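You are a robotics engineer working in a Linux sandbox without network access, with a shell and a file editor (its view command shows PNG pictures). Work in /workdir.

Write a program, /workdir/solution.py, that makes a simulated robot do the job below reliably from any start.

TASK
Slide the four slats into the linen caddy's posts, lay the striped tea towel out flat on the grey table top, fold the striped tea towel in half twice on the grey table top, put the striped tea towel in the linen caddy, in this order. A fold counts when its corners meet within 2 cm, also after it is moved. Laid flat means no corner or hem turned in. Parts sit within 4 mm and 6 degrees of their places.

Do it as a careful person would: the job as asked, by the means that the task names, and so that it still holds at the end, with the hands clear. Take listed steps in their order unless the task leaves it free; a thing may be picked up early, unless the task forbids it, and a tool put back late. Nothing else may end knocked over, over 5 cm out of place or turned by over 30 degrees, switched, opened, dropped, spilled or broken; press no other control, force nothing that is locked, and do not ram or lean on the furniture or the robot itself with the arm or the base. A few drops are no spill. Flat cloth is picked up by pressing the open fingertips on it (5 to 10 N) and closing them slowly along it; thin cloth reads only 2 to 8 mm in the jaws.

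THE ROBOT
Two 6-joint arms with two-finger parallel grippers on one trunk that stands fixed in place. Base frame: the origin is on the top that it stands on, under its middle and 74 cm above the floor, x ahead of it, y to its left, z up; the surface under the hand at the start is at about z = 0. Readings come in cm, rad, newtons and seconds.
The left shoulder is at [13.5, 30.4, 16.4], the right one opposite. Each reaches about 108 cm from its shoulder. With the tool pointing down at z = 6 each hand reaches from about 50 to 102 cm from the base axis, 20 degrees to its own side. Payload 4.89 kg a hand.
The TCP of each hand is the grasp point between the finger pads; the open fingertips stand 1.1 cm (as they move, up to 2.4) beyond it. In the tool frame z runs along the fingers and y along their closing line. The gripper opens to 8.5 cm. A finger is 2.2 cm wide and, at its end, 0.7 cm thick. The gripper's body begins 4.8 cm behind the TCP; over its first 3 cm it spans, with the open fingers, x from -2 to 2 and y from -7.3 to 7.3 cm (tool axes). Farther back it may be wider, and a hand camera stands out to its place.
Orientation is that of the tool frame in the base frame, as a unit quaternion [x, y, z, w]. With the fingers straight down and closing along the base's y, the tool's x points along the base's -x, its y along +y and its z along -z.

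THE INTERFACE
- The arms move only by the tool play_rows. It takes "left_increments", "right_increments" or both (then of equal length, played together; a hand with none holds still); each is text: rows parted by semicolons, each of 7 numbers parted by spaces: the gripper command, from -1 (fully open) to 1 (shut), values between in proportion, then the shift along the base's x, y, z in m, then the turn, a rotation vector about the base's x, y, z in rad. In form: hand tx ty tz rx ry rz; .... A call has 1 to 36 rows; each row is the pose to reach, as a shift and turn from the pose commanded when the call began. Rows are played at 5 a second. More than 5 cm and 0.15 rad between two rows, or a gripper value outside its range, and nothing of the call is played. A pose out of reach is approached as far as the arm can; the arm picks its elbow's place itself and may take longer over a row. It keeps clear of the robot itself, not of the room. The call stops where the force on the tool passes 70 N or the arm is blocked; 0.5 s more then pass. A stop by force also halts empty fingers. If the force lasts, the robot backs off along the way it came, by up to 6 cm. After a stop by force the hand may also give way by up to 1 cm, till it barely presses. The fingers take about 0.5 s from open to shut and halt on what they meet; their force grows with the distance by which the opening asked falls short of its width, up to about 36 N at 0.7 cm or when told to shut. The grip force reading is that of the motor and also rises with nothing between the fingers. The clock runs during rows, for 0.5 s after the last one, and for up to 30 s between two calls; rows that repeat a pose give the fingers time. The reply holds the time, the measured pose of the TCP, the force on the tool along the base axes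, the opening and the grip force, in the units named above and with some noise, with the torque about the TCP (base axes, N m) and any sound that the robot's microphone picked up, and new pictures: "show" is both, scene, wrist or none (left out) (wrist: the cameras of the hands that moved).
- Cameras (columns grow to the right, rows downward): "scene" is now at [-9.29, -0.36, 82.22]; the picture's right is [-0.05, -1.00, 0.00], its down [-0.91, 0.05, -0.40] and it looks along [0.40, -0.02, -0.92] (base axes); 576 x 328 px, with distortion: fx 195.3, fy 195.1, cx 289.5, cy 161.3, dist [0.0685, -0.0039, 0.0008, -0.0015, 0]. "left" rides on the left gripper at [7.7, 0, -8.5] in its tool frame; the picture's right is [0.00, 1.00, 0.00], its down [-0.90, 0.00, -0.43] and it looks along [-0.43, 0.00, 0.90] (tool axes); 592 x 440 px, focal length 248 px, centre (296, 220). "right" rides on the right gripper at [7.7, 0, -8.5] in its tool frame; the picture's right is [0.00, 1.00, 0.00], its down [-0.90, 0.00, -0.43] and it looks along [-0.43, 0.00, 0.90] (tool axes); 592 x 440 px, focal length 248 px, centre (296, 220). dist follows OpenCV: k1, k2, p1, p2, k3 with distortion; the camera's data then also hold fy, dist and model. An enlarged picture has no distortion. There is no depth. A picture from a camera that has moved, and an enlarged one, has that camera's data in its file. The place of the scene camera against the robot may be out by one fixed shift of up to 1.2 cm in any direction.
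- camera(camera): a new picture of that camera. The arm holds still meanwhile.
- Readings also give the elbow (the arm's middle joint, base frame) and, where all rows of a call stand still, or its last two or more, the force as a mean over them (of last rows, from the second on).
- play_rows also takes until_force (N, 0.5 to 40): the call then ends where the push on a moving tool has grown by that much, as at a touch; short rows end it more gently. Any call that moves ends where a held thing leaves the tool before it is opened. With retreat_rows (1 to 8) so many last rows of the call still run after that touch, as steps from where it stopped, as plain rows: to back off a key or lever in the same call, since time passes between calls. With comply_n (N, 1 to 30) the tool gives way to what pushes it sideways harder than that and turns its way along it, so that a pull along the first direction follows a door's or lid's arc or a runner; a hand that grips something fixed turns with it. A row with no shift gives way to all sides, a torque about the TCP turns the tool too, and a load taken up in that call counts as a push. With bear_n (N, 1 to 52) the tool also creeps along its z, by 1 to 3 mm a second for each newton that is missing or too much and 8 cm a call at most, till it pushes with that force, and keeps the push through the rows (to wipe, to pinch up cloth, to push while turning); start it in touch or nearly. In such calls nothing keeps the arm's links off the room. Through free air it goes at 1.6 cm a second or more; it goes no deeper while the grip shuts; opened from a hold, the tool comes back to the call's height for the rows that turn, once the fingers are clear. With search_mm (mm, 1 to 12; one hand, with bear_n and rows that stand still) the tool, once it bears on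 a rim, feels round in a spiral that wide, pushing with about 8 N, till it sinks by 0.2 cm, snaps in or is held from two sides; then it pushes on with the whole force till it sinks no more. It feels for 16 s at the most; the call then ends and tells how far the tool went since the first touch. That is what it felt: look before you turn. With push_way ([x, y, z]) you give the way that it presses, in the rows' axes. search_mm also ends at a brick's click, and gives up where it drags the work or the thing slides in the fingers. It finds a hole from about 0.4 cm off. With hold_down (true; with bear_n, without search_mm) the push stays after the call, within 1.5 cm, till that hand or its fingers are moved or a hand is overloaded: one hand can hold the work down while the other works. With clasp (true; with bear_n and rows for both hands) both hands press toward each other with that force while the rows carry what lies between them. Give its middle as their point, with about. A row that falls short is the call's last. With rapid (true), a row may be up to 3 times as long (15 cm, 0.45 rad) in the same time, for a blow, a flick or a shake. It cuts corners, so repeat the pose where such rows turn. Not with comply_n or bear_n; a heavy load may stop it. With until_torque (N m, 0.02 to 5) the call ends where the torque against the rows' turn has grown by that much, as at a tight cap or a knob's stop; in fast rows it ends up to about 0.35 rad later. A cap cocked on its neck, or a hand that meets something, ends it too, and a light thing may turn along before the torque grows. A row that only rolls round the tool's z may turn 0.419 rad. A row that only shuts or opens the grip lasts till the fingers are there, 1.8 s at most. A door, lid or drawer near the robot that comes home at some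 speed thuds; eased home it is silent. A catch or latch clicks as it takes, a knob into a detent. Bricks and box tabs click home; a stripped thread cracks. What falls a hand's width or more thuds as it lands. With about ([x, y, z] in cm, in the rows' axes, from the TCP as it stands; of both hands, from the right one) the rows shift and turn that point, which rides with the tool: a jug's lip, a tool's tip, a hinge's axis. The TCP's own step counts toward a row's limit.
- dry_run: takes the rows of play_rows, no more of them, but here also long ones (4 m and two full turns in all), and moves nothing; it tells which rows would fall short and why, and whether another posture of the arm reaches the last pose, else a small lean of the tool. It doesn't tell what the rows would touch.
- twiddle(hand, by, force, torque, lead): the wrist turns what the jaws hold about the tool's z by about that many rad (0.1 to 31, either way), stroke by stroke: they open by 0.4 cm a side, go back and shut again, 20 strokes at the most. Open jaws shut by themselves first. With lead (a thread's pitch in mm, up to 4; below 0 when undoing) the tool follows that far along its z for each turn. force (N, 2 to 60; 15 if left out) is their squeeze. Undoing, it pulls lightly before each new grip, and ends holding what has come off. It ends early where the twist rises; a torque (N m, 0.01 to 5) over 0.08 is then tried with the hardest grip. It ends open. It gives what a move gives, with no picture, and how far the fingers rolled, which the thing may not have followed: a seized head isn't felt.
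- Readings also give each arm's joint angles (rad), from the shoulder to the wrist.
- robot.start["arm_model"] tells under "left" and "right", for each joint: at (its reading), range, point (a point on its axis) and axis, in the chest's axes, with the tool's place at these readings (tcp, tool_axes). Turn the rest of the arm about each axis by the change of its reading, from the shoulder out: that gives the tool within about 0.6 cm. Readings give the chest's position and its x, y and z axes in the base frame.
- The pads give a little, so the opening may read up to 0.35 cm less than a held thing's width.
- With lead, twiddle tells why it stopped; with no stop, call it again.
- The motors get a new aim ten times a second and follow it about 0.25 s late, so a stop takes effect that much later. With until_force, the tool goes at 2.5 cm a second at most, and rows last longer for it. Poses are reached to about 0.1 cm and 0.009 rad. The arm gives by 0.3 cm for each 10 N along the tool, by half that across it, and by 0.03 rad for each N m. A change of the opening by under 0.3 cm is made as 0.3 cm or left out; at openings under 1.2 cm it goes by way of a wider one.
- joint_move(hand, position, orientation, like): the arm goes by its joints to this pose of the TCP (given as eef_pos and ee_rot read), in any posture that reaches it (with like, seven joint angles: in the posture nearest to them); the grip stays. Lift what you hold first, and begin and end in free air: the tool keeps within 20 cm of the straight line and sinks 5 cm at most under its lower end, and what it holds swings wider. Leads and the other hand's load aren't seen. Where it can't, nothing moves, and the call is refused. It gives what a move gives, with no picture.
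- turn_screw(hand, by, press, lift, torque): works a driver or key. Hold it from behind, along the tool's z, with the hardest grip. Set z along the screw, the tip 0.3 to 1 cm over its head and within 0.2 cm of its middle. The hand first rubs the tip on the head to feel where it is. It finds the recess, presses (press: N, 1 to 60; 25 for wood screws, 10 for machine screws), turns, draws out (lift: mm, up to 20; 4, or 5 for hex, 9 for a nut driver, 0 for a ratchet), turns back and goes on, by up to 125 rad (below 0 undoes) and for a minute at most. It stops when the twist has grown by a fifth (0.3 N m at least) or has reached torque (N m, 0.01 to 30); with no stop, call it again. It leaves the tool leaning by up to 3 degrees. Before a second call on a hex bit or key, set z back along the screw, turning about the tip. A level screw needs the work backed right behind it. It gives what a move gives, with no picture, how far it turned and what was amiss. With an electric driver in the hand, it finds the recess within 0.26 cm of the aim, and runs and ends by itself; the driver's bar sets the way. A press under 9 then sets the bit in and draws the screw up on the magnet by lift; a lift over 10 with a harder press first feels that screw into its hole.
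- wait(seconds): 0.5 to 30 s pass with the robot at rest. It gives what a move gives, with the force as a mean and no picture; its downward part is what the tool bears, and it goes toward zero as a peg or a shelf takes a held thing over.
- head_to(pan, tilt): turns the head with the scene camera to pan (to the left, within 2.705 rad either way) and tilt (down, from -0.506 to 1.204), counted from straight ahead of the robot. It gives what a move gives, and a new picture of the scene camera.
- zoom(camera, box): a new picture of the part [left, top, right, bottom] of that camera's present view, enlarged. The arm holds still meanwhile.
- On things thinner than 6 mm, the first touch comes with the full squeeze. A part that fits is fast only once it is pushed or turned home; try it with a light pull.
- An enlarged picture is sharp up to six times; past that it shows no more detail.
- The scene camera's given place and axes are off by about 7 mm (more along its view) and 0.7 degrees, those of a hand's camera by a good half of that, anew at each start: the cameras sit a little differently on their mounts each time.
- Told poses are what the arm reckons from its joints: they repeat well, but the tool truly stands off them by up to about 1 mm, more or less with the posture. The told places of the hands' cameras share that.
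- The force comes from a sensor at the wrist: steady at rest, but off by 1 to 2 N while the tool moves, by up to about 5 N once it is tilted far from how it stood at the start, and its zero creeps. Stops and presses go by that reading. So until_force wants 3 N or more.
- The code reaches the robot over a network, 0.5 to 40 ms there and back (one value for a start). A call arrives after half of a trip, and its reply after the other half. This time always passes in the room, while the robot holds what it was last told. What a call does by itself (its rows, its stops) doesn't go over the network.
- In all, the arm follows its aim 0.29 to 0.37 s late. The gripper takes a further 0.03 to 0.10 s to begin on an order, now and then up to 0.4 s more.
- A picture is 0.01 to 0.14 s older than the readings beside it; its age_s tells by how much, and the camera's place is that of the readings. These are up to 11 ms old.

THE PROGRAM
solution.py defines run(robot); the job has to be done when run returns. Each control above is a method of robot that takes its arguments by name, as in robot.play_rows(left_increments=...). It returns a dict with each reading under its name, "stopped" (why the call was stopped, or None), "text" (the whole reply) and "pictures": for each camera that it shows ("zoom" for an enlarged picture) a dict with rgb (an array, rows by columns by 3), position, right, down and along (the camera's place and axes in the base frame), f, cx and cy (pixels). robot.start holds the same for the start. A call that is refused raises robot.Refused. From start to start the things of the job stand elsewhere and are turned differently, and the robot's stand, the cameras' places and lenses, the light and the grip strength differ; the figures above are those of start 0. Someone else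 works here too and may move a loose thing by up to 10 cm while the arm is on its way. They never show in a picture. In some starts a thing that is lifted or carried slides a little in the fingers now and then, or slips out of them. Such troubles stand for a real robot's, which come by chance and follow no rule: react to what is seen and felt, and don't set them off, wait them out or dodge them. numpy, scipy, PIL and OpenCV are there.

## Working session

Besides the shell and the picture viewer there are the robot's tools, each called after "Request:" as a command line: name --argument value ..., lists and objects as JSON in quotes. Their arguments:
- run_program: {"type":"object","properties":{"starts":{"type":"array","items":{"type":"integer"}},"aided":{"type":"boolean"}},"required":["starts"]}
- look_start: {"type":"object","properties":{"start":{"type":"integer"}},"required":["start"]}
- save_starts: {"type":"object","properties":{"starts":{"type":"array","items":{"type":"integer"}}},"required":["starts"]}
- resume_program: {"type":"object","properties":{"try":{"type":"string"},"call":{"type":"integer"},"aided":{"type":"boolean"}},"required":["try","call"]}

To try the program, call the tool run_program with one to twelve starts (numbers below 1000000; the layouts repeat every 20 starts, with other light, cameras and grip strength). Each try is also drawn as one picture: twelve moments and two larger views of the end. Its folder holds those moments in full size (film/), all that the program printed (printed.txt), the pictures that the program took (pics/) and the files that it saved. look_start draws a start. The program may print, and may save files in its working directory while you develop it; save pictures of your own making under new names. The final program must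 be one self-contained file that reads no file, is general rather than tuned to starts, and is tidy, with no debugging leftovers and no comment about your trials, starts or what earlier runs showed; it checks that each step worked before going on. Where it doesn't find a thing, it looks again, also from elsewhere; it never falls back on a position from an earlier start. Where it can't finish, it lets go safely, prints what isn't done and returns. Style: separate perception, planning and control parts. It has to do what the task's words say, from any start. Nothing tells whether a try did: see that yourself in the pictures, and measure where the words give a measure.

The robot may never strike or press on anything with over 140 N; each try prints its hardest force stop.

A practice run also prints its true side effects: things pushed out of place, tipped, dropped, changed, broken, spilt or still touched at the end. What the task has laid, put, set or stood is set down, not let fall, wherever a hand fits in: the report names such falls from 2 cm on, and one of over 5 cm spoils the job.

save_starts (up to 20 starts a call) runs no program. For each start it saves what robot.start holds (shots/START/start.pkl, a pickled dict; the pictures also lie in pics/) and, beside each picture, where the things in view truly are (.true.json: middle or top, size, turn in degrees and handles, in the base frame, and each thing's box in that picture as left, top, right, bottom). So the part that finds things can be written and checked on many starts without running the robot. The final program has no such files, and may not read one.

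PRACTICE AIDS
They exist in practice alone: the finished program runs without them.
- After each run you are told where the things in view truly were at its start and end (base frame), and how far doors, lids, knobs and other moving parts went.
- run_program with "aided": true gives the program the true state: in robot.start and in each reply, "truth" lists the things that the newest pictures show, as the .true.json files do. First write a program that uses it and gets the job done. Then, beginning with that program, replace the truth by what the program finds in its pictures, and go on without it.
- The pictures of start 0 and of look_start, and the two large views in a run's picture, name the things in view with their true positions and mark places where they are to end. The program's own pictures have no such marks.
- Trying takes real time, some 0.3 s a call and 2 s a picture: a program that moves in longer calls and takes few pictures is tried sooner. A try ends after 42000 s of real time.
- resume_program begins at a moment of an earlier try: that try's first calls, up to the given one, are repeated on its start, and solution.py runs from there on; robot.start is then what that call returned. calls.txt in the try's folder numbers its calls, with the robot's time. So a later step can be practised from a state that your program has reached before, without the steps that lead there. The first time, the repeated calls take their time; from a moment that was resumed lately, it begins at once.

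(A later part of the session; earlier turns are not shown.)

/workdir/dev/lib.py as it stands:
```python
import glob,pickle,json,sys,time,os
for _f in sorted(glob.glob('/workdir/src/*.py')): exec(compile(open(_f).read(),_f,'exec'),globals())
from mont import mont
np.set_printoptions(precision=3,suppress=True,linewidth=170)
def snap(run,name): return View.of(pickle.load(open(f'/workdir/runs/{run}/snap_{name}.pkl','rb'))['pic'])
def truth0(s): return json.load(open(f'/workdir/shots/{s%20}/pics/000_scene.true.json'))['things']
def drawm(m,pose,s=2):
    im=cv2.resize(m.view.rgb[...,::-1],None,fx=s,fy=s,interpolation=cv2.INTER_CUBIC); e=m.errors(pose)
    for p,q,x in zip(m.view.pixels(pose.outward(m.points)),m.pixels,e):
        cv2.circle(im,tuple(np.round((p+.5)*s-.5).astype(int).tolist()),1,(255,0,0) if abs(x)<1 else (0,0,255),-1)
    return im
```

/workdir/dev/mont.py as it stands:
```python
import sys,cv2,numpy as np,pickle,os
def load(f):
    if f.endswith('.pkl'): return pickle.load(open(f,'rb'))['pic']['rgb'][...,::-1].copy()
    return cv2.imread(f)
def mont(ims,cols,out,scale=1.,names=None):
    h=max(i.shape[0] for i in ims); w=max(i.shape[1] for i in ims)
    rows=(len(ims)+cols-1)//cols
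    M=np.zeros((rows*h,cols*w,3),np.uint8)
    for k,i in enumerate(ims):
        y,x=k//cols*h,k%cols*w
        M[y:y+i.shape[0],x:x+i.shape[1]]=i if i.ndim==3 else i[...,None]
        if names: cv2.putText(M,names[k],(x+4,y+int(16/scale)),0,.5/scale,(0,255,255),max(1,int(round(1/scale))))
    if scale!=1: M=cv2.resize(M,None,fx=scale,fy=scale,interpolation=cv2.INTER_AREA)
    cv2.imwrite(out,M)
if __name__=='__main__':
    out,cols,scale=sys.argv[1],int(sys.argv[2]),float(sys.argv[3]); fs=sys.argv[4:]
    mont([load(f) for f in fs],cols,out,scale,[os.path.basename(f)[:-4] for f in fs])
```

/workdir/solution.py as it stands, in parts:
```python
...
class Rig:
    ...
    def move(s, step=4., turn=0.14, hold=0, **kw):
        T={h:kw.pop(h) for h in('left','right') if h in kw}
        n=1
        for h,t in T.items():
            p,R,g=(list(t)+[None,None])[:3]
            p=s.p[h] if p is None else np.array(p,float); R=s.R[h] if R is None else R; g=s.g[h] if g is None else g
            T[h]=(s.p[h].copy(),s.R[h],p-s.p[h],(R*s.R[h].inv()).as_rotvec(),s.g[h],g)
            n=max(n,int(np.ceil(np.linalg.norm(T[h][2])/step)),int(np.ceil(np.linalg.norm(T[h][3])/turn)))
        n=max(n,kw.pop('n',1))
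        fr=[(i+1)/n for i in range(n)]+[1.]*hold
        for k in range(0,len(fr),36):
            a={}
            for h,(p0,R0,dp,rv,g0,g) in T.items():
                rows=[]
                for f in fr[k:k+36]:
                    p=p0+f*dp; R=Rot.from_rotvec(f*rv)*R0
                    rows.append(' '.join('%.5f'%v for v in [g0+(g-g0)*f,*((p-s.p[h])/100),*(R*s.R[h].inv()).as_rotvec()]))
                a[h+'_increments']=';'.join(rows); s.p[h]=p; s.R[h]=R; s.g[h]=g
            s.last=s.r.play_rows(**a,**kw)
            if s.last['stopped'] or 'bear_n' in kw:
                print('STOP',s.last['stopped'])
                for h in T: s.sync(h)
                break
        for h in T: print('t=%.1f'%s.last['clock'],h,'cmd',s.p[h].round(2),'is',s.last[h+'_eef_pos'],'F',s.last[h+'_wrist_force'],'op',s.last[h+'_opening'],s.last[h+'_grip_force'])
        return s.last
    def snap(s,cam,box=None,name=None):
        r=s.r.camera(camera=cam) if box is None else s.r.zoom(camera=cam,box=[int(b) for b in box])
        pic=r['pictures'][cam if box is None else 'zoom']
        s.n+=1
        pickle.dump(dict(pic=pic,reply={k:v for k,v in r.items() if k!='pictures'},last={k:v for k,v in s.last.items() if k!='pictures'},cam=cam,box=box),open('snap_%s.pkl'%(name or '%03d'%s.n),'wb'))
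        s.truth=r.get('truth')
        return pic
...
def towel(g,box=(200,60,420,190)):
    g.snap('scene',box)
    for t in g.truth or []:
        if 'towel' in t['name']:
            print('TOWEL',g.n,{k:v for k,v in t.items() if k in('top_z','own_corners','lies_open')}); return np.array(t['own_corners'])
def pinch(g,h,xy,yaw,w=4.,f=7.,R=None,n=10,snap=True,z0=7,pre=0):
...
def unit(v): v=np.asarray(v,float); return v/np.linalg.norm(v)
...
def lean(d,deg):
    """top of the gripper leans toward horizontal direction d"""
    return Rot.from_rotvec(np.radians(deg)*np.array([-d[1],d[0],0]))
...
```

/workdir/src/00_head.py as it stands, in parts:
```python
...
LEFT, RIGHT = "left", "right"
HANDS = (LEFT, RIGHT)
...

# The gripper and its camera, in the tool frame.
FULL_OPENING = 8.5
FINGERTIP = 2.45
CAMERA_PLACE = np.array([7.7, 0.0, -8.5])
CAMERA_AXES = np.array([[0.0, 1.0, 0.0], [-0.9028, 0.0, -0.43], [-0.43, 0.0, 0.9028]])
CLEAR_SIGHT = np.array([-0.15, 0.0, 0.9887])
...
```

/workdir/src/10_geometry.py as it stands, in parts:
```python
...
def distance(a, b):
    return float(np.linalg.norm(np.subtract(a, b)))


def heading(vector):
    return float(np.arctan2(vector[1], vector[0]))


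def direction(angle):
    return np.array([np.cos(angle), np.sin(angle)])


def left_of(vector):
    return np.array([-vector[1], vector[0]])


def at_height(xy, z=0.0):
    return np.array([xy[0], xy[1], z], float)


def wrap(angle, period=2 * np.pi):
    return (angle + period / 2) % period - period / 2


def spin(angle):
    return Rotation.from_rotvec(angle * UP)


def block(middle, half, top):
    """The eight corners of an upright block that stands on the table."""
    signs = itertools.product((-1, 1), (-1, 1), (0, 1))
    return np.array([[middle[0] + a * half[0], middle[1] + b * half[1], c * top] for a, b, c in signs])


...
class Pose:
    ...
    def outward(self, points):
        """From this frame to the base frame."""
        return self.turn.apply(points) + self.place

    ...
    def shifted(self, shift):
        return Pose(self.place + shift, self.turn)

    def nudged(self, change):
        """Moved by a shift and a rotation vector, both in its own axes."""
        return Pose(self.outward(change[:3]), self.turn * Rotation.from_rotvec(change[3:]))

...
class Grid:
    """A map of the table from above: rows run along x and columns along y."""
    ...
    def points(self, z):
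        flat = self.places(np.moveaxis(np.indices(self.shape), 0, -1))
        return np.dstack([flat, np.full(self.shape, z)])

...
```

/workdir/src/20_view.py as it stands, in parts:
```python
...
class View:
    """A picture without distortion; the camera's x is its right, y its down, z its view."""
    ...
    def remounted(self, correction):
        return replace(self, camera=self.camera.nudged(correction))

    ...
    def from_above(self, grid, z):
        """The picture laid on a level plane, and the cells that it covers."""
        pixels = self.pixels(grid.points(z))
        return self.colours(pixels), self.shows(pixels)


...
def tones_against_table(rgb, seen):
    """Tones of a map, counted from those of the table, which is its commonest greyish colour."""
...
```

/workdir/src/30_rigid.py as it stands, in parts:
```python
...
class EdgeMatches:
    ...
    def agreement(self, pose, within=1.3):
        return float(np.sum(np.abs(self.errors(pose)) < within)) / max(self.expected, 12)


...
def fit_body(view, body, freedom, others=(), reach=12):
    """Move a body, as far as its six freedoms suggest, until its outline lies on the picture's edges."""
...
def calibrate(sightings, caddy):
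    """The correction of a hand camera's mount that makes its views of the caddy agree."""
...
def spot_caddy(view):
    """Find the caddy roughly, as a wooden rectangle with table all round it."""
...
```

View /workdir/v/b.png

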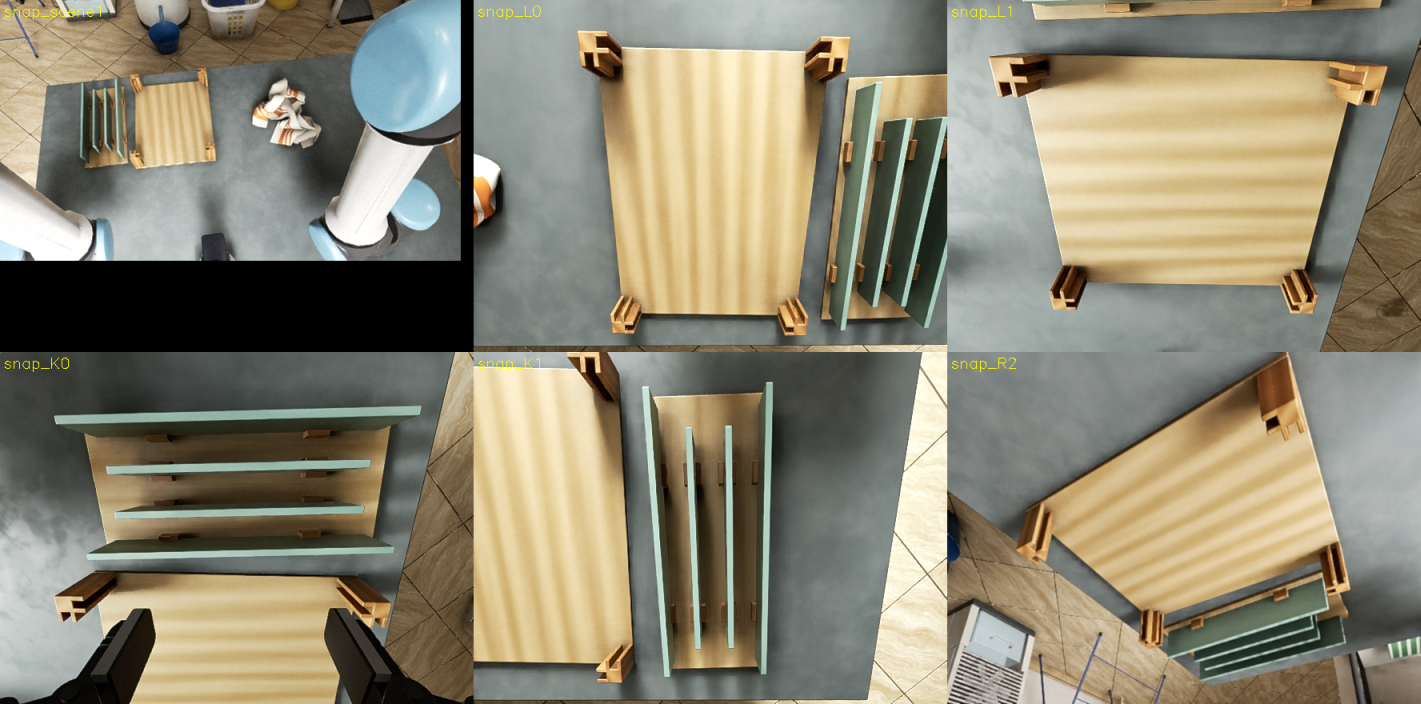

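```bash
cd /workdir/dev; cat > t4.py <<'E'
from lib import *
ims=[]
for s in (0,2,3,4,5,7,9,13):
    k=np.array([t for t in truth0(s) if t['name']=='slat rack'][0]['centre'][:2])
    g=Grid(tuple(k-[20,22]),tuple(k+[20,14]),.2)
    for n in ('K1','scene1'):
        v=snap(f'009_start{s}',n); rgb,seen=v.from_above(g,5.8); t=tones_against_table(rgb,seen)
        ims+=[rgb[...,::-1].astype(np.uint8),np.clip(t[...,2]*1000+60,0,255).astype(np.uint8)]
mont(ims,8,'/workdir/v/a.png',1)
d=pickle.load(open('/workdir/runs/009_start3/snap_L1.pkl','rb'))
print({k:v for k,v in d['pic'].items() if k!='rgb'}); print({k:v for k,v in d['last'].items() if k!='truth'});print({k:v for k,v in d['reply'].items() if k!='truth'})
st=pickle.load(open('/workdir/shots/3/start.pkl','rb')); print(st['arm_model'])
E
python3 t4.py
```

```text
{'position': array([46.7 , 21.51, 38.68]), 'right': array([1.   , 0.003, 0.001]), 'down': array([ 0.002, -0.795,  0.607]), 'along': array([ 0.002, -0.607, -0.795]), 'f': 444.0, 'cx': 297.8, 'cy': 382.4, 'age_s': 0.043}
{'stopped': None, 'text': "clock: 6.7\nleft_eef_pos: [46.72, 12.21, 32.02]\nleft_ee_rot: [0.703, 0.703, -0.073, 0.073]\nleft_wrist_force: [0.3, -1.0, 0.2]\nleft_wrist_torque: [0.16, 0.01, -0.04]\nleft_opening: 8.53\nleft_grip_force: 0.2\nleft_joint angles: [0.262, -0.077, 0.0, 1.74, 1.717, 1.37, -1.302]\nleft_elbow: [2.67, 42.2, 58.8]\nright_eef_pos: [50.28, -39.36, 38.59]\nright_ee_rot: [0.0, 0.998, 0.0, -0.07]\nright_wrist_force: [0.0, -0.2, 0.7]\nright_wrist_torque: [0.03, 0.0, -0.01]\nright_opening: 8.53\nright_grip_force: 0.0\nright_joint angles: [-0.23, -0.07, 0.0, 1.51, 1.304, 1.602, -0.227]\nright_elbow: [3.3, -40.59, 58.78]\nleft joints allow a turn about the tool's z of: [1.745, -4.363]\nchest position: [0.01, -0.02, 16.4]\nchest axes: [[1.0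, 0.0, 0.0], [0.0, 1.0, 0.0], [0.0, 0.0, 1.0]]\nhead pan, tilt: [-0.141, 1.185]", 'clock': 6.7, 'left_eef_pos': [46.72, 12.21, 32.02], 'left_ee_rot': [0.703, 0.703, -0.073, 0.073], 'left_wrist_force': [0.3, -1.0, 0.2], 'left_wrist_torque': [0.16, 0.01, -0.04], 'left_opening': 8.53, 'left_grip_force': 0.2, 'left_joint angles': [0.262, -0.077, 0.0, 1.74, 1.717, 1.37, -1.302], 'left_elbow': [2.67, 42.2, 58.8], 'right_eef_pos': [50.28, -39.36, 38.59], 'right_ee_rot': [0.0, 0.998, 0.0, -0.07], 'right_wrist_force': [0.0, -0.2, 0.7], 'right_wrist_torque': [0.03, 0.0, -0.01], 'right_opening': 8.53, 'right_grip_force': 0.0, 'right_joint angles': [-0.23, -0.07, 0.0, 1.51, 1.304, 1.602, -0.227], 'right_elbow': [3.3, -40.59, 58.78], "left joints allow a turn about the tool's z of": [1.745, -4.363], 'chest position': [0.01, -0.02, 16.4], 'chest axes': [[1.0, 0.0, 0.0], [0.0, 1.0, 0.0], [0.0, 0.0, 1.0]], 'head pan, tilt': [-0.141, 1.185]}
{'stopped': None, 'text': '1.79 times; it has an f, cx and cy of its own', '1.79 times; it has an f, cx and cy of its own': ''}
{'left': {'at': [-0.07627, -0.08587, 0.0, 1.76296, 1.67779, 1.5708, -0.07714], 'range': [[-2.96706, 2.96706], [-1.65806, 1.95477], [0.0, 0.0], [0.03491, 2.86234], [-1.15192, 4.76475], [-2.96706, 2.96706], [-3.05433, 3.05433]], 'point': [[6.0, 42.0, 0.0], [7.05, 28.24, 0.0], [7.05, 28.24, 0.0], [2.42, 41.02, 42.35], [41.29, 43.99, 38.19], [42.25, 31.33, 38.19], [52.23, 32.09, 28.19]], 'axis': [[0.0, 0.0, -1.0], [-0.0761, 0.9971, 0.0], [0.0, 0.0, 0.0], [-0.0761, 0.9971, 0.0], [0.0761, -0.9971, 0.0], [0.9971, 0.0761, 0.0007], [-0.0007, 0.0, 1.0]], 'slides': [False, False, False, False, False, False, False], 'tcp': [52.24, 32.09, 13.99], 'tool_axes': [[-1.0, 0.001, -0.0007], [0.001, 1.0, 0.0], [0.0007, 0.0, -1.0]]}, 'right': {'at':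 [0.38101, 0.23143, 0.0, 1.44234, 1.67569, 1.56992, 0.38258], 'range': [[-2.96706, 2.96706], [-1.65806, 1.95477], [0.0, 0.0], [0.03491, 2.86234], [-1.15192, 4.76475], [-2.96706, 2.96706], [-3.05433, 3.05433]], 'point': [[6.0, -42.0, 0.0], [0.87, -29.19, 0.0], [0.87, -29.19, 0.0], [14.79, -37.72, 41.37], [50.99, -23.22, 37.34], [46.26, -11.43, 37.34], [55.56, -7.7, 27.36]], 'axis': [[0.0, 0.0, 1.0], [-0.3719, 0.9283, 0.0], [0.0, 0.0, 0.0], [-0.3719, 0.9283, 0.0], [0.3719, -0.9283, 0.0], [-0.9283, -0.3719, -0.0019], [0.0014, 0.0016, -1.0]], 'slides': [False, False, False, False, False, False, False], 'tcp': [55.58, -7.68, 13.15], 'tool_axes': [[-1.0, 0.0015, -0.0014], [0.0015, 1.0, 0.0016], [0.0014, 0.0016, -1.0]]}}
```

View /workdir/v/a.png

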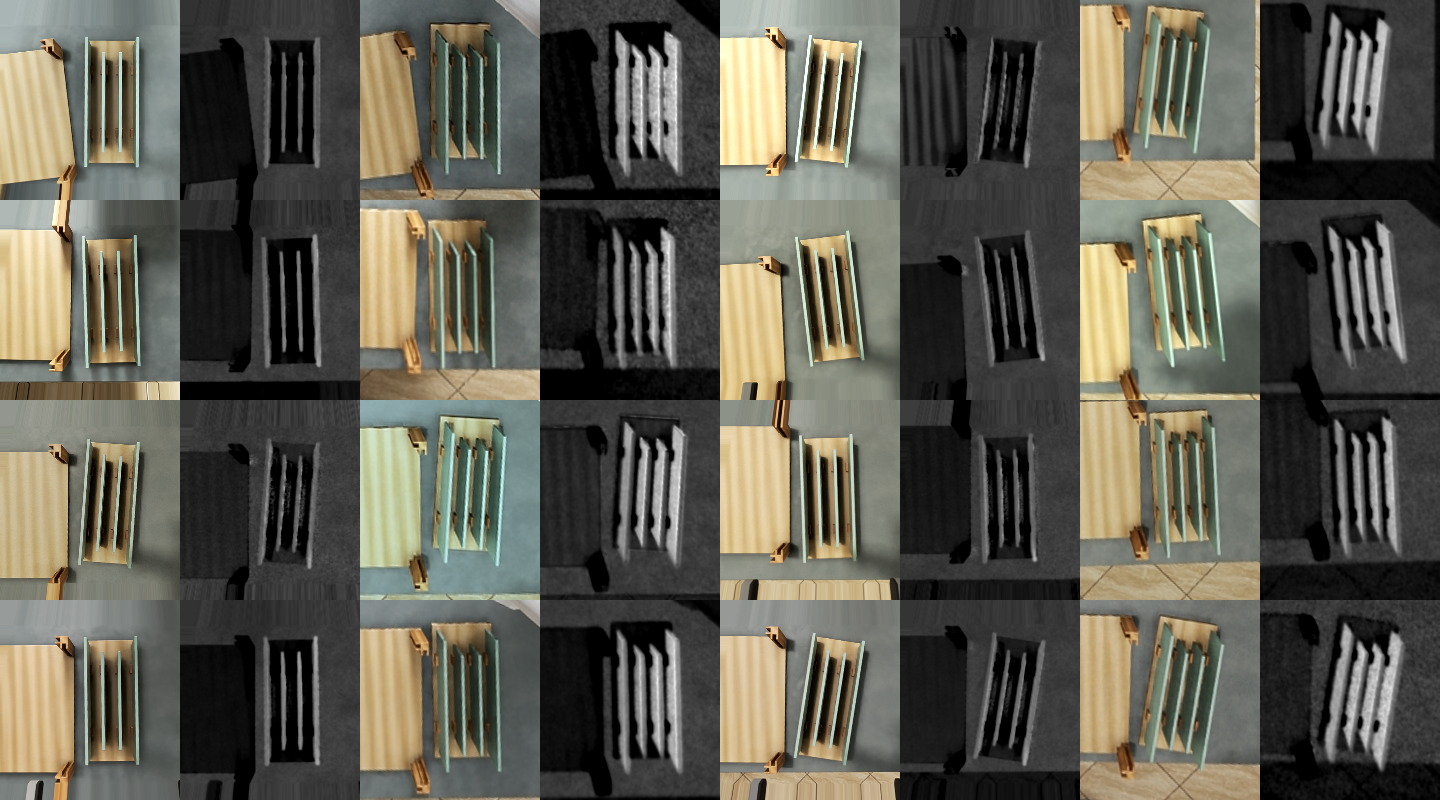

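```bash
cd /workdir; python3 - <<'E'
import re
p='src/00_head.py'; s=open(p).read()
s=s.replace('''# The gripper and its camera, in the tool frame.
''','''# The arms.
SIDE = {LEFT: 1.0, RIGHT: -1.0}
ARM_BASE = {LEFT: np.array([6.0, 42.0]), RIGHT: np.array([6.0, -42.0])}
WRIST_OFFSET = 13.5
WRIST_RANGE = 2.9
REACH = (28.0, 86.0)

# The gripper and its camera, in the tool frame.
FINGERS_DOWN = Rotation.from_quat([0.0, 1.0, 0.0, 0.0])
''')
open(p,'w').write(s)
E
cat > src/50_poses.py <<'E'


# ======================================================================================
# Planning: poses and paths of the hands
# ======================================================================================

def hand_pose(place, yaw, pitch=0.0):
    """Fingers down, the camera looking toward yaw; a positive pitch makes it look more steeply."""
    return Pose(np.array(place, float), spin(yaw) * Rotation.from_rotvec([0.0, pitch, 0.0]) * FINGERS_DOWN)


def viewpoint(target, yaw, pitch, stand_off):
    """The pose from which a hand's camera sees the target beside the fingers."""
    turn = hand_pose(target, yaw, pitch).turn
    return Pose(target - turn.apply(stand_off * CLEAR_SIGHT + CAMERA_PLACE), turn)


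def arm_heading(hand, place):
    offset = np.asarray(place)[:2] - ARM_BASE[hand]
    return heading(offset) + SIDE[hand] * np.arcsin(min(WRIST_OFFSET / np.linalg.norm(offset), 1.0))


def wrist_angle(hand, place, yaw):
    return wrap(yaw - arm_heading(hand, place))


def easier_yaw(hand, place, yaw):
    """Of the two yaws with the same closing line, the one that twists the wrist less."""
    return yaw if abs(wrist_angle(hand, place, yaw)) <= np.pi / 2 else wrap(yaw + np.pi)


def within_reach(hand, place):
    return REACH[0] < distance(np.asarray(place)[:2], ARM_BASE[hand]) < REACH[1]


def yaw_and_lean(hand, pose):
    """A hand's turn as a yaw inside the wrist's range and a lean."""
    turn = pose.turn * FINGERS_DOWN.inv()
    yaw = 2 * np.arctan2(*turn.as_quat()[2:])
    yaw = arm_heading(hand, pose.place) + wrist_angle(hand, pose.place, yaw)
    return np.r_[yaw, (spin(-yaw) * turn).as_rotvec()]


def eased(rows):
    """Fractions of a way that speed up and slow down, and never step farther than 1 / rows."""
    ramp = np.array([0.2, 0.5, 0.8] if rows > 3 else [0.5] if rows > 1 else [])
    steps = np.r_[ramp, np.ones(max(int(np.ceil(rows - 2 * ramp.sum())), 1)), ramp[::-1]]
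    return np.cumsum(steps) / steps.sum()


def straight_paths(starts, goals, step):
    """Paths on which the hands arrive together, going at most so many cm in a row."""
    turns = {hand: (yaw_and_lean(hand, starts[hand]), yaw_and_lean(hand, goals[hand])) for hand in goals}
    rows = max(max(distance(starts[hand].place, goals[hand].place), 32 * distance(*turns[hand])) for hand in goals)
    paths = {hand: [] for hand in goals}
    for part, (hand, (first, last)) in itertools.product(eased(rows / step), turns.items()):
        yaw, *lean = first + part * (last - first)
        place = starts[hand].place + part * (goals[hand].place - starts[hand].place)
        paths[hand].append(Pose(place, spin(yaw) * Rotation.from_rotvec(lean) * FINGERS_DOWN))
    return paths
E
cat > src/60_control.py <<'E'


# ======================================================================================
# Control
# ======================================================================================

MOST_ROWS = 36


class Setback(Exception):
    """A step has not worked; the message says what is amiss."""


class Arms:
    """Moves the two hands and keeps track of what they were last told."""

    def __init__(self, robot):
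        self.robot = robot
        self.reading = robot.start
        self.aims = {hand: self.pose(hand) for hand in HANDS}
        self.widths = {hand: min(self.opening(hand), FULL_OPENING) for hand in HANDS}

    def pose(self, hand):
        return Pose(np.array(self.reading[f"{hand}_eef_pos"]), Rotation.from_quat(self.reading[f"{hand}_ee_rot"]))

    def force(self, hand):
        return np.array(self.reading[f"{hand}_wrist_force"])

    def torque(self, hand):
        return np.array(self.reading[f"{hand}_wrist_torque"])

    def opening(self, hand):
        return float(self.reading[f"{hand}_opening"])

    def row(self, hand, pose, width):
        aim = self.aims[hand]
        numbers = [1 - 2 * width / FULL_OPENING, *(pose.place - aim.place) / 100,
                   *(pose.turn * aim.turn.inv()).as_rotvec()]
        return " ".join(f"{number:.5f}" for number in numbers)

    def follow(self, paths, widths=None, **options):
        """Play paths of equal length, with an opening for each row; returns why they stopped, if so."""
        count = len(next(iter(paths.values())))
        widths = {hand: [self.widths[hand]] * count for hand in paths} | (widths or {})
        for first in range(0, count, MOST_ROWS):
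            rows = range(first, min(first + MOST_ROWS, count))
            texts = {f"{hand}_increments": "; ".join(self.row(hand, path[k], widths[hand][k]) for k in rows)
                     for hand, path in paths.items()}
            self.reading = self.robot.play_rows(**texts, **options)
            stopped = self.reading["stopped"]
            for hand, path in paths.items():
                self.aims[hand] = self.pose(hand) if stopped else path[rows[-1]]
                self.widths[hand] = widths[hand][rows[-1]]
            if stopped:
                return stopped
        return None

    def move(self, goals, step=4.5, width=None):
        """Go straight to these poses."""
        paths = straight_paths(self.aims, goals, step)
        widths = None if width is None else {hand: [width] * len(path) for hand, path in paths.items()}
        stopped = self.follow(paths, widths)
        if stopped:
            raise Setback(stopped)

    def shift(self, hands, shift, step=4.5):
        self.move({hand: self.aims[hand].shifted(shift) for hand in hands}, step)

    def grip(self, hands, width):
        self.follow({hand: [self.aims[hand]] for hand in hands}, {hand: [width] for hand in hands})

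    def rest(self, seconds=0.5):
        self.reading = self.robot.wait(seconds=seconds)

    def push(self, hand, shift, force, step=0.3):
        """Go slowly until the push has grown by this force; tells whether it did."""
        start = self.aims[hand]
        parts = np.linspace(0, 1, int(np.ceil(np.linalg.norm(shift) / step)) + 1)[1:]
        stopped = self.follow({hand: [start.shifted(part * np.asarray(shift)) for part in parts]}, until_force=force)
        if stopped:
            self.aims[hand] = start.shifted(unit(shift) * ((self.pose(hand).place - start.place) @ unit(shift)))
        return bool(stopped)


class Cameras:
    """Takes enlarged pictures, corrected for how each hand camera truly sits on its mount."""

    def __init__(self, robot, arms):
        self.robot = robot
        self.arms = arms
        self.whole = {name: View.of(picture) for name, picture in robot.start["pictures"].items()}
        self.corrections = {name: np.zeros(6) for name in self.whole}

    def look(self, name, points):
        """A picture of the part of the camera's view that holds these points."""
        whole = self.whole[name]
        if name in HANDS:
            mount = Pose(CAMERA_PLACE, Rotation.from_matrix(CAMERA_AXES.T))
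            whole = replace(whole, camera=self.arms.pose(name) * mount)
        pixels = whole.pixels(points)
        low = np.clip(pixels.min(axis=0) - 8, 0, whole.size - 100)
        high = np.clip(pixels.max(axis=0) + 8, low + 60, whole.size)
        reply = self.robot.zoom(camera=name, box=[int(edge) for edge in (*low, *high)])
        return View.of(reply["pictures"]["zoom"]).remounted(self.corrections[name])
E
cat > dev/harness.py <<'E'


# ---------------- development harness ----------------
import pickle, time, sys, traceback, os
np.set_printoptions(precision=2, suppress=True, linewidth=200)
_LOG = open('log.txt', 'w', buffering=1)
def log(*a): print(*a, file=_LOG)
class Spy:
    def __init__(s, robot):
        s._r = robot; s.start = robot.start; s.Refused = robot.Refused; s.n = 0; s.last = robot.start; s.truth = robot.start.get('truth')
    def __getattr__(s, name):
        f = getattr(s._r, name)
        def call(**kw):
            who = '/'.join(fr.name for fr in traceback.extract_stack()[:-1] if fr.filename == traceback.extract_stack()[-1].filename and fr.name not in ('run', 'follow', 'traced', '<listcomp>', '<dictcomp>', '<genexpr>', '<lambda>'))[-48:]
            try: r = f(**kw)
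            except Exception as e:
                log('REFUSED', who, name, repr(e)[:300]); raise
            s.n += 1
            if 'clock' in r:
                s.last = r
                hs = [h for h in HANDS if h + '_increments' in kw] or (HANDS if name != 'dry_run' else [])
                log('#%d t=%.1f %s' % (s.n, r['clock'], who), *['| %s %s y%.1f F%s T%s op%s' % (h[0], r[h + '_eef_pos'], np.degrees(wrap(Pose(0, Rotation.from_quat(r[h + '_ee_rot'])).yaw + np.pi)), r[h + '_wrist_force'], r[h + '_wrist_torque'], r[h + '_opening']) for h in hs], ('STOP ' + r['stopped'][:90]) if r['stopped'] else '')
            for cam, pic in (r.get('pictures') or {}).items():
                s.truth = r.get('truth')
                pickle.dump(dict(pic=pic, cam=kw.get('camera'), who=who, truth=s.truth, last={k: v for k, v in s.last.items() if k not in ('pictures', 'text', 'truth')}), open('snap_%03d.pkl' % s.n, 'wb'))
                log('#%d PIC %s %s' % (s.n, kw.get('camera'), who), *[(t['own_corners'], t['lies_open'], t['top_z']) for t in s.truth or [] if 'own_corners' in t and SHOW_TOWEL])
            return r
        return call
SHOW_TOWEL = False
def brief(x):
    if isinstance(x, Pose): return 'P(%s y%.2f)' % (x.place.round(2), np.degrees(x.yaw))
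    if isinstance(x, Body): return 'B' + brief(x.pose) + str(np.degrees(x.pose.turn.as_euler('ZYX'))[1:].round(1))
    if isinstance(x, dict): return '{' + ', '.join('%s: %s' % (k, brief(v)) for k, v in x.items()) + '}'
    if isinstance(x, (list, tuple)): return '[' + ', '.join(brief(v) for v in x[:8]) + ']'
    if isinstance(x, np.ndarray): return str(x.round(2).tolist()) if x.size <= 16 else 'arr%s' % (x.shape,)
    if isinstance(x, (float, np.floating)): return '%.3f' % x
    if x is None or isinstance(x, (str, int, bool, np.bool_)): return str(x)
    if hasattr(x, '__dataclass_fields__') and not isinstance(x, (View, EdgeMatches, Grid)): return type(x).__name__ + '(' + ', '.join(brief(getattr(x, k)) for k in x.__dataclass_fields__) + ')'
    return type(x).__name__
def trace(owner, *names):
    for name in names:
        f = globals().get(name) if owner is None else getattr(owner, name, None)
        if f is None: continue
        def make(f, name):
            def traced(*a, **k):
                t = time.process_time()
                try: r = f(*a, **k)
                except Setback as e:
                    log('  !', name, 'SETBACK', e); raise
                log('  >', name, brief(r)[:600], '(%.1fs)' % (time.process_time() - t)); return r
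            return traced
        if owner is None: globals()[name] = make(f, name)
        else: setattr(owner, name, make(f, name))
def prepared(robot):
    spy = Spy(robot)
    if set(spy.start.get('pictures') or {}) != {'scene', 'left', 'right'} or 'left_eef_pos' not in spy.start:
        st = dict(spy.wait(seconds=0.5)); st['pictures'] = {c: spy.camera(camera=c)['pictures'][c] for c in ('left', 'right', 'scene')}; st['truth'] = spy.truth; spy.start = st
    return spy
E
cat > build.sh <<'E'
#!/bin/bash
# usage: build.sh [experiment]   (no argument: the final program)
cd /workdir
if [ -z "$1" ]; then cat src/*.py > solution.py; else cat src/*.py dev/harness.py dev/$1.py > solution.py; fi
python3 -m py_compile solution.py && wc -l solution.py
E
chmod +x build.sh
cat > dev/x1.py <<'E'
def run(robot):
    robot = prepared(robot); arms = Arms(robot); cams = Cameras(robot, arms)
    T = robot.start['truth']; slats = [t for t in T if 'green slat' in t['name']]
    arms.move({LEFT: hand_pose([58, 30, 36], 0), RIGHT: hand_pose([50, -35, 36], 0)}, width=2.2)
    c = np.array([t for t in T if t['name'] == 'linen caddy'][0]['centre'])
    B = block(c, (16.5, 13.5), 6.4); ms = []
    for yaw, pitch, side, d in ((0, 5, 17, 38), (0, 5, -17, 38), (-90, 5, 15, 34), (-90, 5, -15, 34), (-170, 5, 15, 38), (-170, 5, -15, 38), (-90, -25, 0, 34), (60, 0, 0, 36)):
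        y = np.radians(yaw)
        goal = viewpoint(c + at_height(side * left_of(direction(y))), y, np.radians(pitch), d)
        arms.move({LEFT: goal}); log('goal', goal.place)
        if len(ms) < 3:
            for k in range(2): v = cams.look(LEFT, B); log(v.camera.place, v.camera.turn.as_rotvec() * 1000); arms.rest()
        else: arms.rest()
        v = cams.look(LEFT, B); log(v.camera.place, v.camera.turn.as_rotvec() * 1000)
        cd = spot_caddy(v); b, m = fit_body(v, cd, ANY_WAY); ms.append(m)
    cor, caddy, err = calibrate(ms, cd); cams.corrections[LEFT] = cor
    log('CAL', cor[:3], np.degrees(cor[3:]), brief(caddy), err)
    slots = {0: Pose(np.array([0, -10.97, 5.8]), spin(0)), 3: Pose(np.array([0, 10.97, 5.8]), spin(0)), 1: Pose(np.array([13.97, 0, 5.8]), spin(-np.pi / 2)), 2: Pose(np.array([-13.97, 0, 5.8]), spin(-np.pi / 2))}
    arms.move({RIGHT: viewpoint(c + [0, 0, 3], np.radians(55), np.radians(-45), 50)})
    slats.sort(key=lambda t: t['centre'][1])
    for k, t in enumerate(slats):
        yaw = wrap(np.radians(t['yaw']), np.pi); p = at_height(t['centre'], 5.8)
        arms.move({LEFT: viewpoint(c + [0, 8, 0], 0, .1, 38)}, width=2.2); arms.rest()
        v = cams.look(LEFT, B); caddy, m = fit_body(v, caddy, ON_TABLE); log('CADDY', brief(caddy), m.agreement(caddy.pose))
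        cams.look(LEFT, block(p, (16, 12), 6))
        arms.move({LEFT: hand_pose(p + [0, 0, 5], yaw)}); cams.look(LEFT, block(p, (13, 6), 6))
        arms.move({LEFT: hand_pose(p, yaw)}, step=2); arms.grip([LEFT], 0)
        arms.shift([LEFT], [0, 0, 7.2], 2)
        slot = caddy.pose * slots[k]; goal = hand_pose(slot.place + [0, 0, 7.2], slot.yaw); log('goal', brief(goal))
        arms.move({LEFT: goal}, step=3); arms.rest()
        robot.camera(camera='left'); cams.look(LEFT, goal.outward([[10, 2, 0], [2, -2, 0]])); cams.look(RIGHT, block(c, (16.5, 13.5), 13.5))
        arms.shift([LEFT], [0, 0, -1.1], 2)
        hit = arms.push(LEFT, [0, 0, -1.5], 4, .2)
        if hit:
            robot.camera(camera='left'); cams.look(RIGHT, block(c, (16.5, 13.5), 13.5))
            for dy in (.1, -.1, .2, -.2):
                arms.move({LEFT: goal.nudged([0, dy, 1.1, 0, 0, 0])}); hit = arms.push(LEFT, [0, 0, -1.5], 4, .2)
                if not hit: break
            else: return
        arms.push(LEFT, [0, 0, -5.2], 10, .4)
        cams.look(RIGHT, block(c, (16.5, 13.5), 13.5)); log([(t['centre'], t['tilt']) for t in robot.truth if 'green slat' in t['name']])
        arms.grip([LEFT], 2.2); arms.shift([LEFT], [0, 0, 8])
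E
./build.sh x1
```

```text
671 solution.py
```

Request:
run_program --starts '[0,2,3,4,5,7,9,13]' --aided true

```text
start 0: the program ran to its end; ended at 148 s after 115 calls; force stops 0; side effects: none; picture: runs/010_start0/film.png
truly, at the start (base frame, cm): linen caddy middle [49.2, 16.6, 3.2], turned 97.0 degrees; long green slat middle [45.5, 32.9, 3.3], turned 180.0 degrees; short green slat middle [45.5, 36.3, 3.3], turned 180.0 degrees; short green slat middle [45.5, 39.7, 3.3], turned 180.0 degrees; long green slat middle [45.5, 43.1, 3.3], turned 180.0 degrees; striped tea towel middle [44.3, -17.4, 2.1], its own corners [[32.4, -19.8, 0.1], [35.9, -10.3, 0.1], [41.0, -10.1, 0.1], [53.1, -24.0, 0.1]], 21% lying open; grey table top top [27.0, -1.0, 0.0], turned 90.0 degrees; linen caddy top [49.2, 16.6, 0.8], turned 97.0 degrees; slat rack middle [45.5, 38.0, 1.1], turned 90.0 degrees
truly, at the end (base frame, cm): linen caddy middle [49.2, 16.6, 3.2], turned 97.0 degrees; long green slat middle [50.6, 5.7, 3.3], turned -173.0 degrees; short green slat middle [63.1, 18.3, 3.3], turned 97.0 degrees; short green slat middle [35.3, 14.8, 3.3], turned 97.0 degrees; long green slat middle [47.9, 27.5, 3.3], turned -173.0 degrees; striped tea towel middle [44.3, -17.4, 2.1], its own corners [[32.4, -19.8, 0.1], [35.9, -10.3, 0.1], [41.0, -10.1, 0.1], [53.1, -24.0, 0.1]], 21% lying open; grey table top top [27.0, -1.0, 0.0], turned 90.0 degrees; linen caddy top [49.2, 16.6, 0.8], turned 97.0 degrees; slat rack middle [45.5, 38.0, 1.1], turned 90.0 degrees

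start 2: the program crashed; ended at 86 s after 65 calls; force stops 0; side effects: none; picture: runs/010_start2/film.png
truly, at the start (base frame, cm): linen caddy middle [46.8, 7.6, 3.2], turned 90.0 degrees; long green slat middle [46.1, 24.2, 3.3], turned 174.0 degrees; short green slat middle [46.5, 27.6, 3.3], turned 174.0 degrees; short green slat middle [46.9, 30.9, 3.3], turned 174.0 degrees; long green slat middle [47.2, 34.3, 3.3], turned 174.0 degrees; striped tea towel middle [44.3, -27.4, 2.1], its own corners [[32.4, -29.8, 0.1], [35.9, -20.3, 0.1], [41.0, -20.1, 0.1], [53.1, -34.0, 0.1]], 21% lying open; grey table top top [27.0, -11.0, 0.0], turned 90.0 degrees; linen caddy top [46.8, 7.6, 0.8], turned 90.0 degrees; slat rack middle [46.7, 29.3, 1.1], turned 84.0 degrees
truly, at the end (base frame, cm): linen caddy middle [46.8, 7.6, 3.2], turned 90.0 degrees; long green slat middle [46.9, -3.4, 3.3], turned -180.0 degrees; short green slat middle [48.4, 20.6, 1.8], turned 148.0 degrees; short green slat middle [46.9, 31.0, 3.3], turned 174.0 degrees; long green slat middle [47.2, 34.3, 3.3], turned 174.0 degrees; striped tea towel middle [44.3, -27.4, 2.1], its own corners [[32.4, -29.8, 0.1], [35.9, -20.3, 0.1], [41.0, -20.1, 0.1], [53.1, -34.0, 0.1]], 21% lying open; grey table top top [27.0, -11.0, 0.0], turned 90.0 degrees; linen caddy top [46.8, 7.6, 0.8], turned 90.0 degrees; slat rack middle [46.7, 29.3, 1.1], turned 84.0 degrees
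Traceback (most recent call last):
  File "solution.py", line 659, in run
    arms.move({LEFT: goal}, step=3); arms.rest()
    ~~~~~~~~~^^^^^^^^^^^^^^^^^^^^^^
  File "solution.py", line 531, in move
    raise Setback(stopped)
<run_path>.Setback: stopped in row 9 (left hand): the held thing left the tool; the commanded pose is now the measured one

start 3: the program ran to its end; ended at 148 s after 115 calls; force stops 0; side effects: none; picture: runs/010_start3/film.png
truly, at the start (base frame, cm): linen caddy middle [46.7, 8.1, 3.2], turned 89.0 degrees; long green slat middle [48.4, 23.8, 3.3], turned -178.0 degrees; short green slat middle [48.3, 27.2, 3.3], turned -178.0 degrees; short green slat middle [48.2, 30.6, 3.3], turned -178.0 degrees; long green slat middle [48.1, 34.0, 3.3], turned -178.0 degrees; striped tea towel middle [44.3, -27.4, 2.1], its own corners [[32.4, -29.8, 0.1], [35.9, -20.3, 0.1], [41.0, -20.1, 0.1], [53.1, -34.0, 0.1]], 21% lying open; grey table top top [27.0, -11.0, 0.0], turned 90.0 degrees; linen caddy top [46.7, 8.1, 0.8], turned 89.0 degrees; slat rack middle [48.2, 28.9, 1.1], turned 92.0 degrees
truly, at the end (base frame, cm): linen caddy middle [46.7, 8.2, 3.2], turned 89.0 degrees; long green slat middle [46.5, -2.8, 3.3], turned 179.0 degrees; short green slat middle [60.7, 7.9, 3.3], turned 89.0 degrees; short green slat middle [32.8, 8.5, 3.3], turned 89.0 degrees; long green slat middle [47.0, 19.2, 3.3], turned 179.0 degrees; striped tea towel middle [44.3, -27.4, 2.1], its own corners [[32.4, -29.8, 0.1], [35.9, -20.3, 0.1], [41.0, -20.1, 0.1], [53.1, -34.0, 0.1]], 21% lying open; grey table top top [27.0, -11.0, 0.0], turned 90.0 degrees; linen caddy top [46.7, 8.2, 0.8], turned 89.0 degrees; slat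 rack middle [48.2, 28.9, 1.1], turned 92.0 degrees

start 4: the program crashed; ended at 61 s after 45 calls; force stops 0; side effects: none; picture: runs/010_start4/film.png
truly, at the start (base frame, cm): linen caddy middle [54.1, 16.8, 3.2], turned 93.0 degrees; long green slat middle [47.8, 34.2, 3.3], turned -173.0 degrees; short green slat middle [47.4, 37.6, 3.3], turned -173.0 degrees; short green slat middle [47.0, 41.0, 3.3], turned -173.0 degrees; long green slat middle [46.6, 44.3, 3.3], turned -173.0 degrees; striped tea towel middle [49.3, -17.4, 2.1], its own corners [[37.4, -19.8, 0.1], [40.9, -10.3, 0.1], [46.0, -10.1, 0.1], [58.1, -24.0, 0.1]], 21% lying open; grey table top top [32.0, -1.0, 0.0], turned 90.0 degrees; linen caddy top [54.1, 16.8, 0.8], turned 93.0 degrees; slat rack middle [47.2, 39.3, 1.1], turned 97.0 degrees
truly, at the end (base frame, cm): linen caddy middle [54.1, 16.8, 3.2], turned 93.0 degrees; long green slat middle [53.2, 12.2, 3.3], turned -176.0 degrees; short green slat middle [47.4, 37.6, 3.3], turned -173.0 degrees; short green slat middle [47.0, 41.0, 3.3], turned -173.0 degrees; long green slat middle [46.6, 44.3, 3.3], turned -173.0 degrees; striped tea towel middle [49.3, -17.4, 2.1], its own corners [[37.4, -19.8, 0.1], [40.9, -10.3, 0.1], [46.0, -10.1, 0.1], [58.1, -24.0, 0.1]], 21% lying open; grey table top top [32.0, -1.0, 0.0], turned 90.0 degrees; linen caddy top [54.1, 16.8, 0.8], turned 93.0 degrees; slat rack middle [47.2, 39.3, 1.1], turned 97.0 degrees
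Traceback (most recent call last):
  File "solution.py", line 659, in run
    arms.move({LEFT: goal}, step=3); arms.rest()
    ~~~~~~~~~^^^^^^^^^^^^^^^^^^^^^^
  File "solution.py", line 531, in move
    raise Setback(stopped)
<run_path>.Setback: stopped in row 13 (left hand): the held thing left the tool; the commanded pose is now the measured one

start 5: the program ran to its end; ended at 161 s after 127 calls; force stops 0; side effects: none; picture: runs/010_start5/film.png
truly, at the start (base frame, cm): linen caddy middle [45.5, 7.5, 3.2], turned 90.0 degrees; long green slat middle [42.3, 23.8, 3.3], turned 176.0 degrees; short green slat middle [42.6, 27.2, 3.3], turned 176.0 degrees; short green slat middle [42.8, 30.6, 3.3], turned 176.0 degrees; long green slat middle [43.0, 34.0, 3.3], turned 176.0 degrees; striped tea towel middle [44.3, -27.4, 2.1], its own corners [[32.4, -29.8, 0.1], [35.9, -20.3, 0.1], [41.0, -20.1, 0.1], [53.1, -34.0, 0.1]], 21% lying open; grey table top top [27.0, -11.0, 0.0], turned 90.0 degrees; linen caddy top [45.5, 7.5, 0.8], turned 90.0 degrees; slat rack middle [42.7, 28.9, 1.1], turned 86.0 degrees
truly, at the end (base frame, cm): linen caddy middle [45.6, 7.5, 3.2], turned 90.0 degrees; long green slat middle [45.7, -3.5, 3.3], turned 180.0 degrees; short green slat middle [59.6, 7.4, 3.3], turned 90.0 degrees; short green slat middle [31.7, 7.5, 3.3], turned 90.0 degrees; long green slat middle [45.8, 18.4, 3.3], turned 180.0 degrees; striped tea towel middle [44.3, -27.4, 2.1], its own corners [[32.4, -29.8, 0.1], [35.9, -20.3, 0.1], [41.0, -20.1, 0.1], [53.1, -34.0, 0.1]], 21% lying open; grey table top top [27.0, -11.0, 0.0], turned 90.0 degrees; linen caddy top [45.6, 7.5, 0.8], turned 90.0 degrees; slat rack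 middle [42.7, 28.9, 1.1], turned 86.0 degrees

start 7: the program ran to its end; ended at 146 s after 115 calls; force stops 0; side effects: none; picture: runs/010_start7/film.png
truly, at the start (base frame, cm): linen caddy middle [40.5, 7.5, 3.2], turned 90.0 degrees; long green slat middle [42.6, 23.0, 3.3], turned -178.0 degrees; short green slat middle [42.5, 26.4, 3.3], turned -178.0 degrees; short green slat middle [42.4, 29.8, 3.3], turned -178.0 degrees; long green slat middle [42.3, 33.2, 3.3], turned -178.0 degrees; striped tea towel middle [39.3, -27.4, 2.1], its own corners [[27.4, -29.8, 0.1], [30.9, -20.3, 0.1], [36.0, -20.1, 0.1], [48.1, -34.0, 0.1]], 21% lying open; grey table top top [22.0, -11.0, 0.0], turned 90.0 degrees; linen caddy top [40.5, 7.5, 0.8], turned 90.0 degrees; slat rack middle [42.4, 28.1, 1.1], turned 92.0 degrees
truly, at the end (base frame, cm): linen caddy middle [40.5, 7.5, 3.2], turned 90.0 degrees; long green slat middle [40.5, -3.4, 3.3], turned -180.0 degrees; short green slat middle [54.5, 7.4, 3.3], turned 90.0 degrees; short green slat middle [26.5, 7.5, 3.3], turned 90.0 degrees; long green slat middle [39.8, 18.5, 6.1], turned -180.0 degrees; striped tea towel middle [39.3, -27.4, 2.1], its own corners [[27.4, -29.8, 0.1], [30.9, -20.3, 0.1], [36.0, -20.1, 0.1], [48.1, -34.0, 0.1]], 21% lying open; grey table top top [22.0, -11.0, 0.0], turned 90.0 degrees; linen caddy top [40.5, 7.5, 0.8], turned 90.0 degrees; slat rack middle [42.4, 28.2, 1.1], turned 92.0 degrees

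start 9: the program ran to its end; ended at 146 s after 115 calls; force stops 0; side effects: none; picture: runs/010_start9/film.png
truly, at the start (base frame, cm): linen caddy middle [40.5, 7.5, 3.2], turned 90.0 degrees; long green slat middle [38.7, 22.7, 3.3], turned -179.0 degrees; short green slat middle [38.7, 26.1, 3.3], turned -179.0 degrees; short green slat middle [38.6, 29.5, 3.3], turned -179.0 degrees; long green slat middle [38.6, 32.9, 3.3], turned -179.0 degrees; striped tea towel middle [39.3, -27.4, 2.1], its own corners [[27.4, -29.8, 0.1], [30.9, -20.3, 0.1], [36.0, -20.1, 0.1], [48.1, -34.0, 0.1]], 21% lying open; grey table top top [22.0, -11.0, 0.0], turned 90.0 degrees; linen caddy top [40.5, 7.5, 0.8], turned 90.0 degrees; slat rack middle [38.7, 27.8, 1.1], turned 91.0 degrees
truly, at the end (base frame, cm): linen caddy middle [40.5, 7.5, 3.2], turned 90.0 degrees; long green slat middle [40.6, -3.5, 3.3], turned 180.0 degrees; short green slat middle [54.5, 7.3, 3.3], turned 90.0 degrees; short green slat middle [26.6, 7.3, 3.3], turned 90.0 degrees; long green slat middle [40.6, 18.5, 3.3], turned -180.0 degrees; striped tea towel middle [39.3, -27.4, 2.1], its own corners [[27.4, -29.8, 0.1], [30.9, -20.3, 0.1], [36.0, -20.1, 0.1], [48.1, -34.0, 0.1]], 21% lying open; grey table top top [22.0, -11.0, 0.0], turned 90.0 degrees; linen caddy top [40.5, 7.5, 0.8], turned 90.0 degrees; slat rack middle [38.7, 27.8, 1.1], turned 91.0 degrees

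start 13: the program crashed; ended at 110 s after 84 calls; force stops 0; side effects: none; picture: runs/010_start13/film.png
truly, at the start (base frame, cm): linen caddy middle [49.4, 6.6, 3.2], turned 89.0 degrees; long green slat middle [48.6, 23.6, 3.3], turned 171.0 degrees; short green slat middle [49.1, 27.0, 3.3], turned 171.0 degrees; short green slat middle [49.6, 30.3, 3.3], turned 171.0 degrees; long green slat middle [50.2, 33.7, 3.3], turned 171.0 degrees; striped tea towel middle [44.3, -27.4, 2.1], its own corners [[32.4, -29.8, 0.1], [35.9, -20.3, 0.1], [41.0, -20.1, 0.1], [53.1, -34.0, 0.1]], 21% lying open; grey table top top [27.0, -11.0, 0.0], turned 90.0 degrees; linen caddy top [49.4, 6.6, 0.8], turned 89.0 degrees; slat rack middle [49.4, 28.7, 1.1], turned 81.0 degrees
truly, at the end (base frame, cm): linen caddy middle [49.4, 6.6, 3.2], turned 89.0 degrees; long green slat middle [49.3, -4.4, 3.3], turned 179.0 degrees; short green slat middle [63.4, 6.3, 3.3], turned 89.0 degrees; short green slat middle [50.0, 30.3, 3.3], turned 171.0 degrees; long green slat middle [50.2, 33.7, 3.3], turned 171.0 degrees; striped tea towel middle [44.3, -27.4, 2.1], its own corners [[32.4, -29.8, 0.1], [35.9, -20.3, 0.1], [41.0, -20.1, 0.1], [53.1, -34.0, 0.1]], 21% lying open; grey table top top [27.0, -11.0, 0.0], turned 90.0 degrees; linen caddy top [49.4, 6.6, 0.8], turned 89.0 degrees; slat rack middle [49.4, 28.7, 1.1], turned 81.0 degrees
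Traceback (most recent call last):
  File "solution.py", line 657, in run
    arms.shift([LEFT], [0, 0, 7.2], 2)
    ~~~~~~~~~~^^^^^^^^^^^^^^^^^^^^^^^^
  File "solution.py", line 534, in shift
    self.move({hand: self.aims[hand].shifted(shift) for hand in hands}, step)
    ~~~~~~~~~^^^^^^^^^^^^^^^^^^^^^^^^^^^^^^^^^^^^^^^^^^^^^^^^^^^^^^^^^^^^^^^^
  File "solution.py", line 531, in move
    raise Setback(stopped)
<run_path>.Setback: stopped in row 7 (left hand): the held thing left the tool; the commanded pose is now the measured one
```

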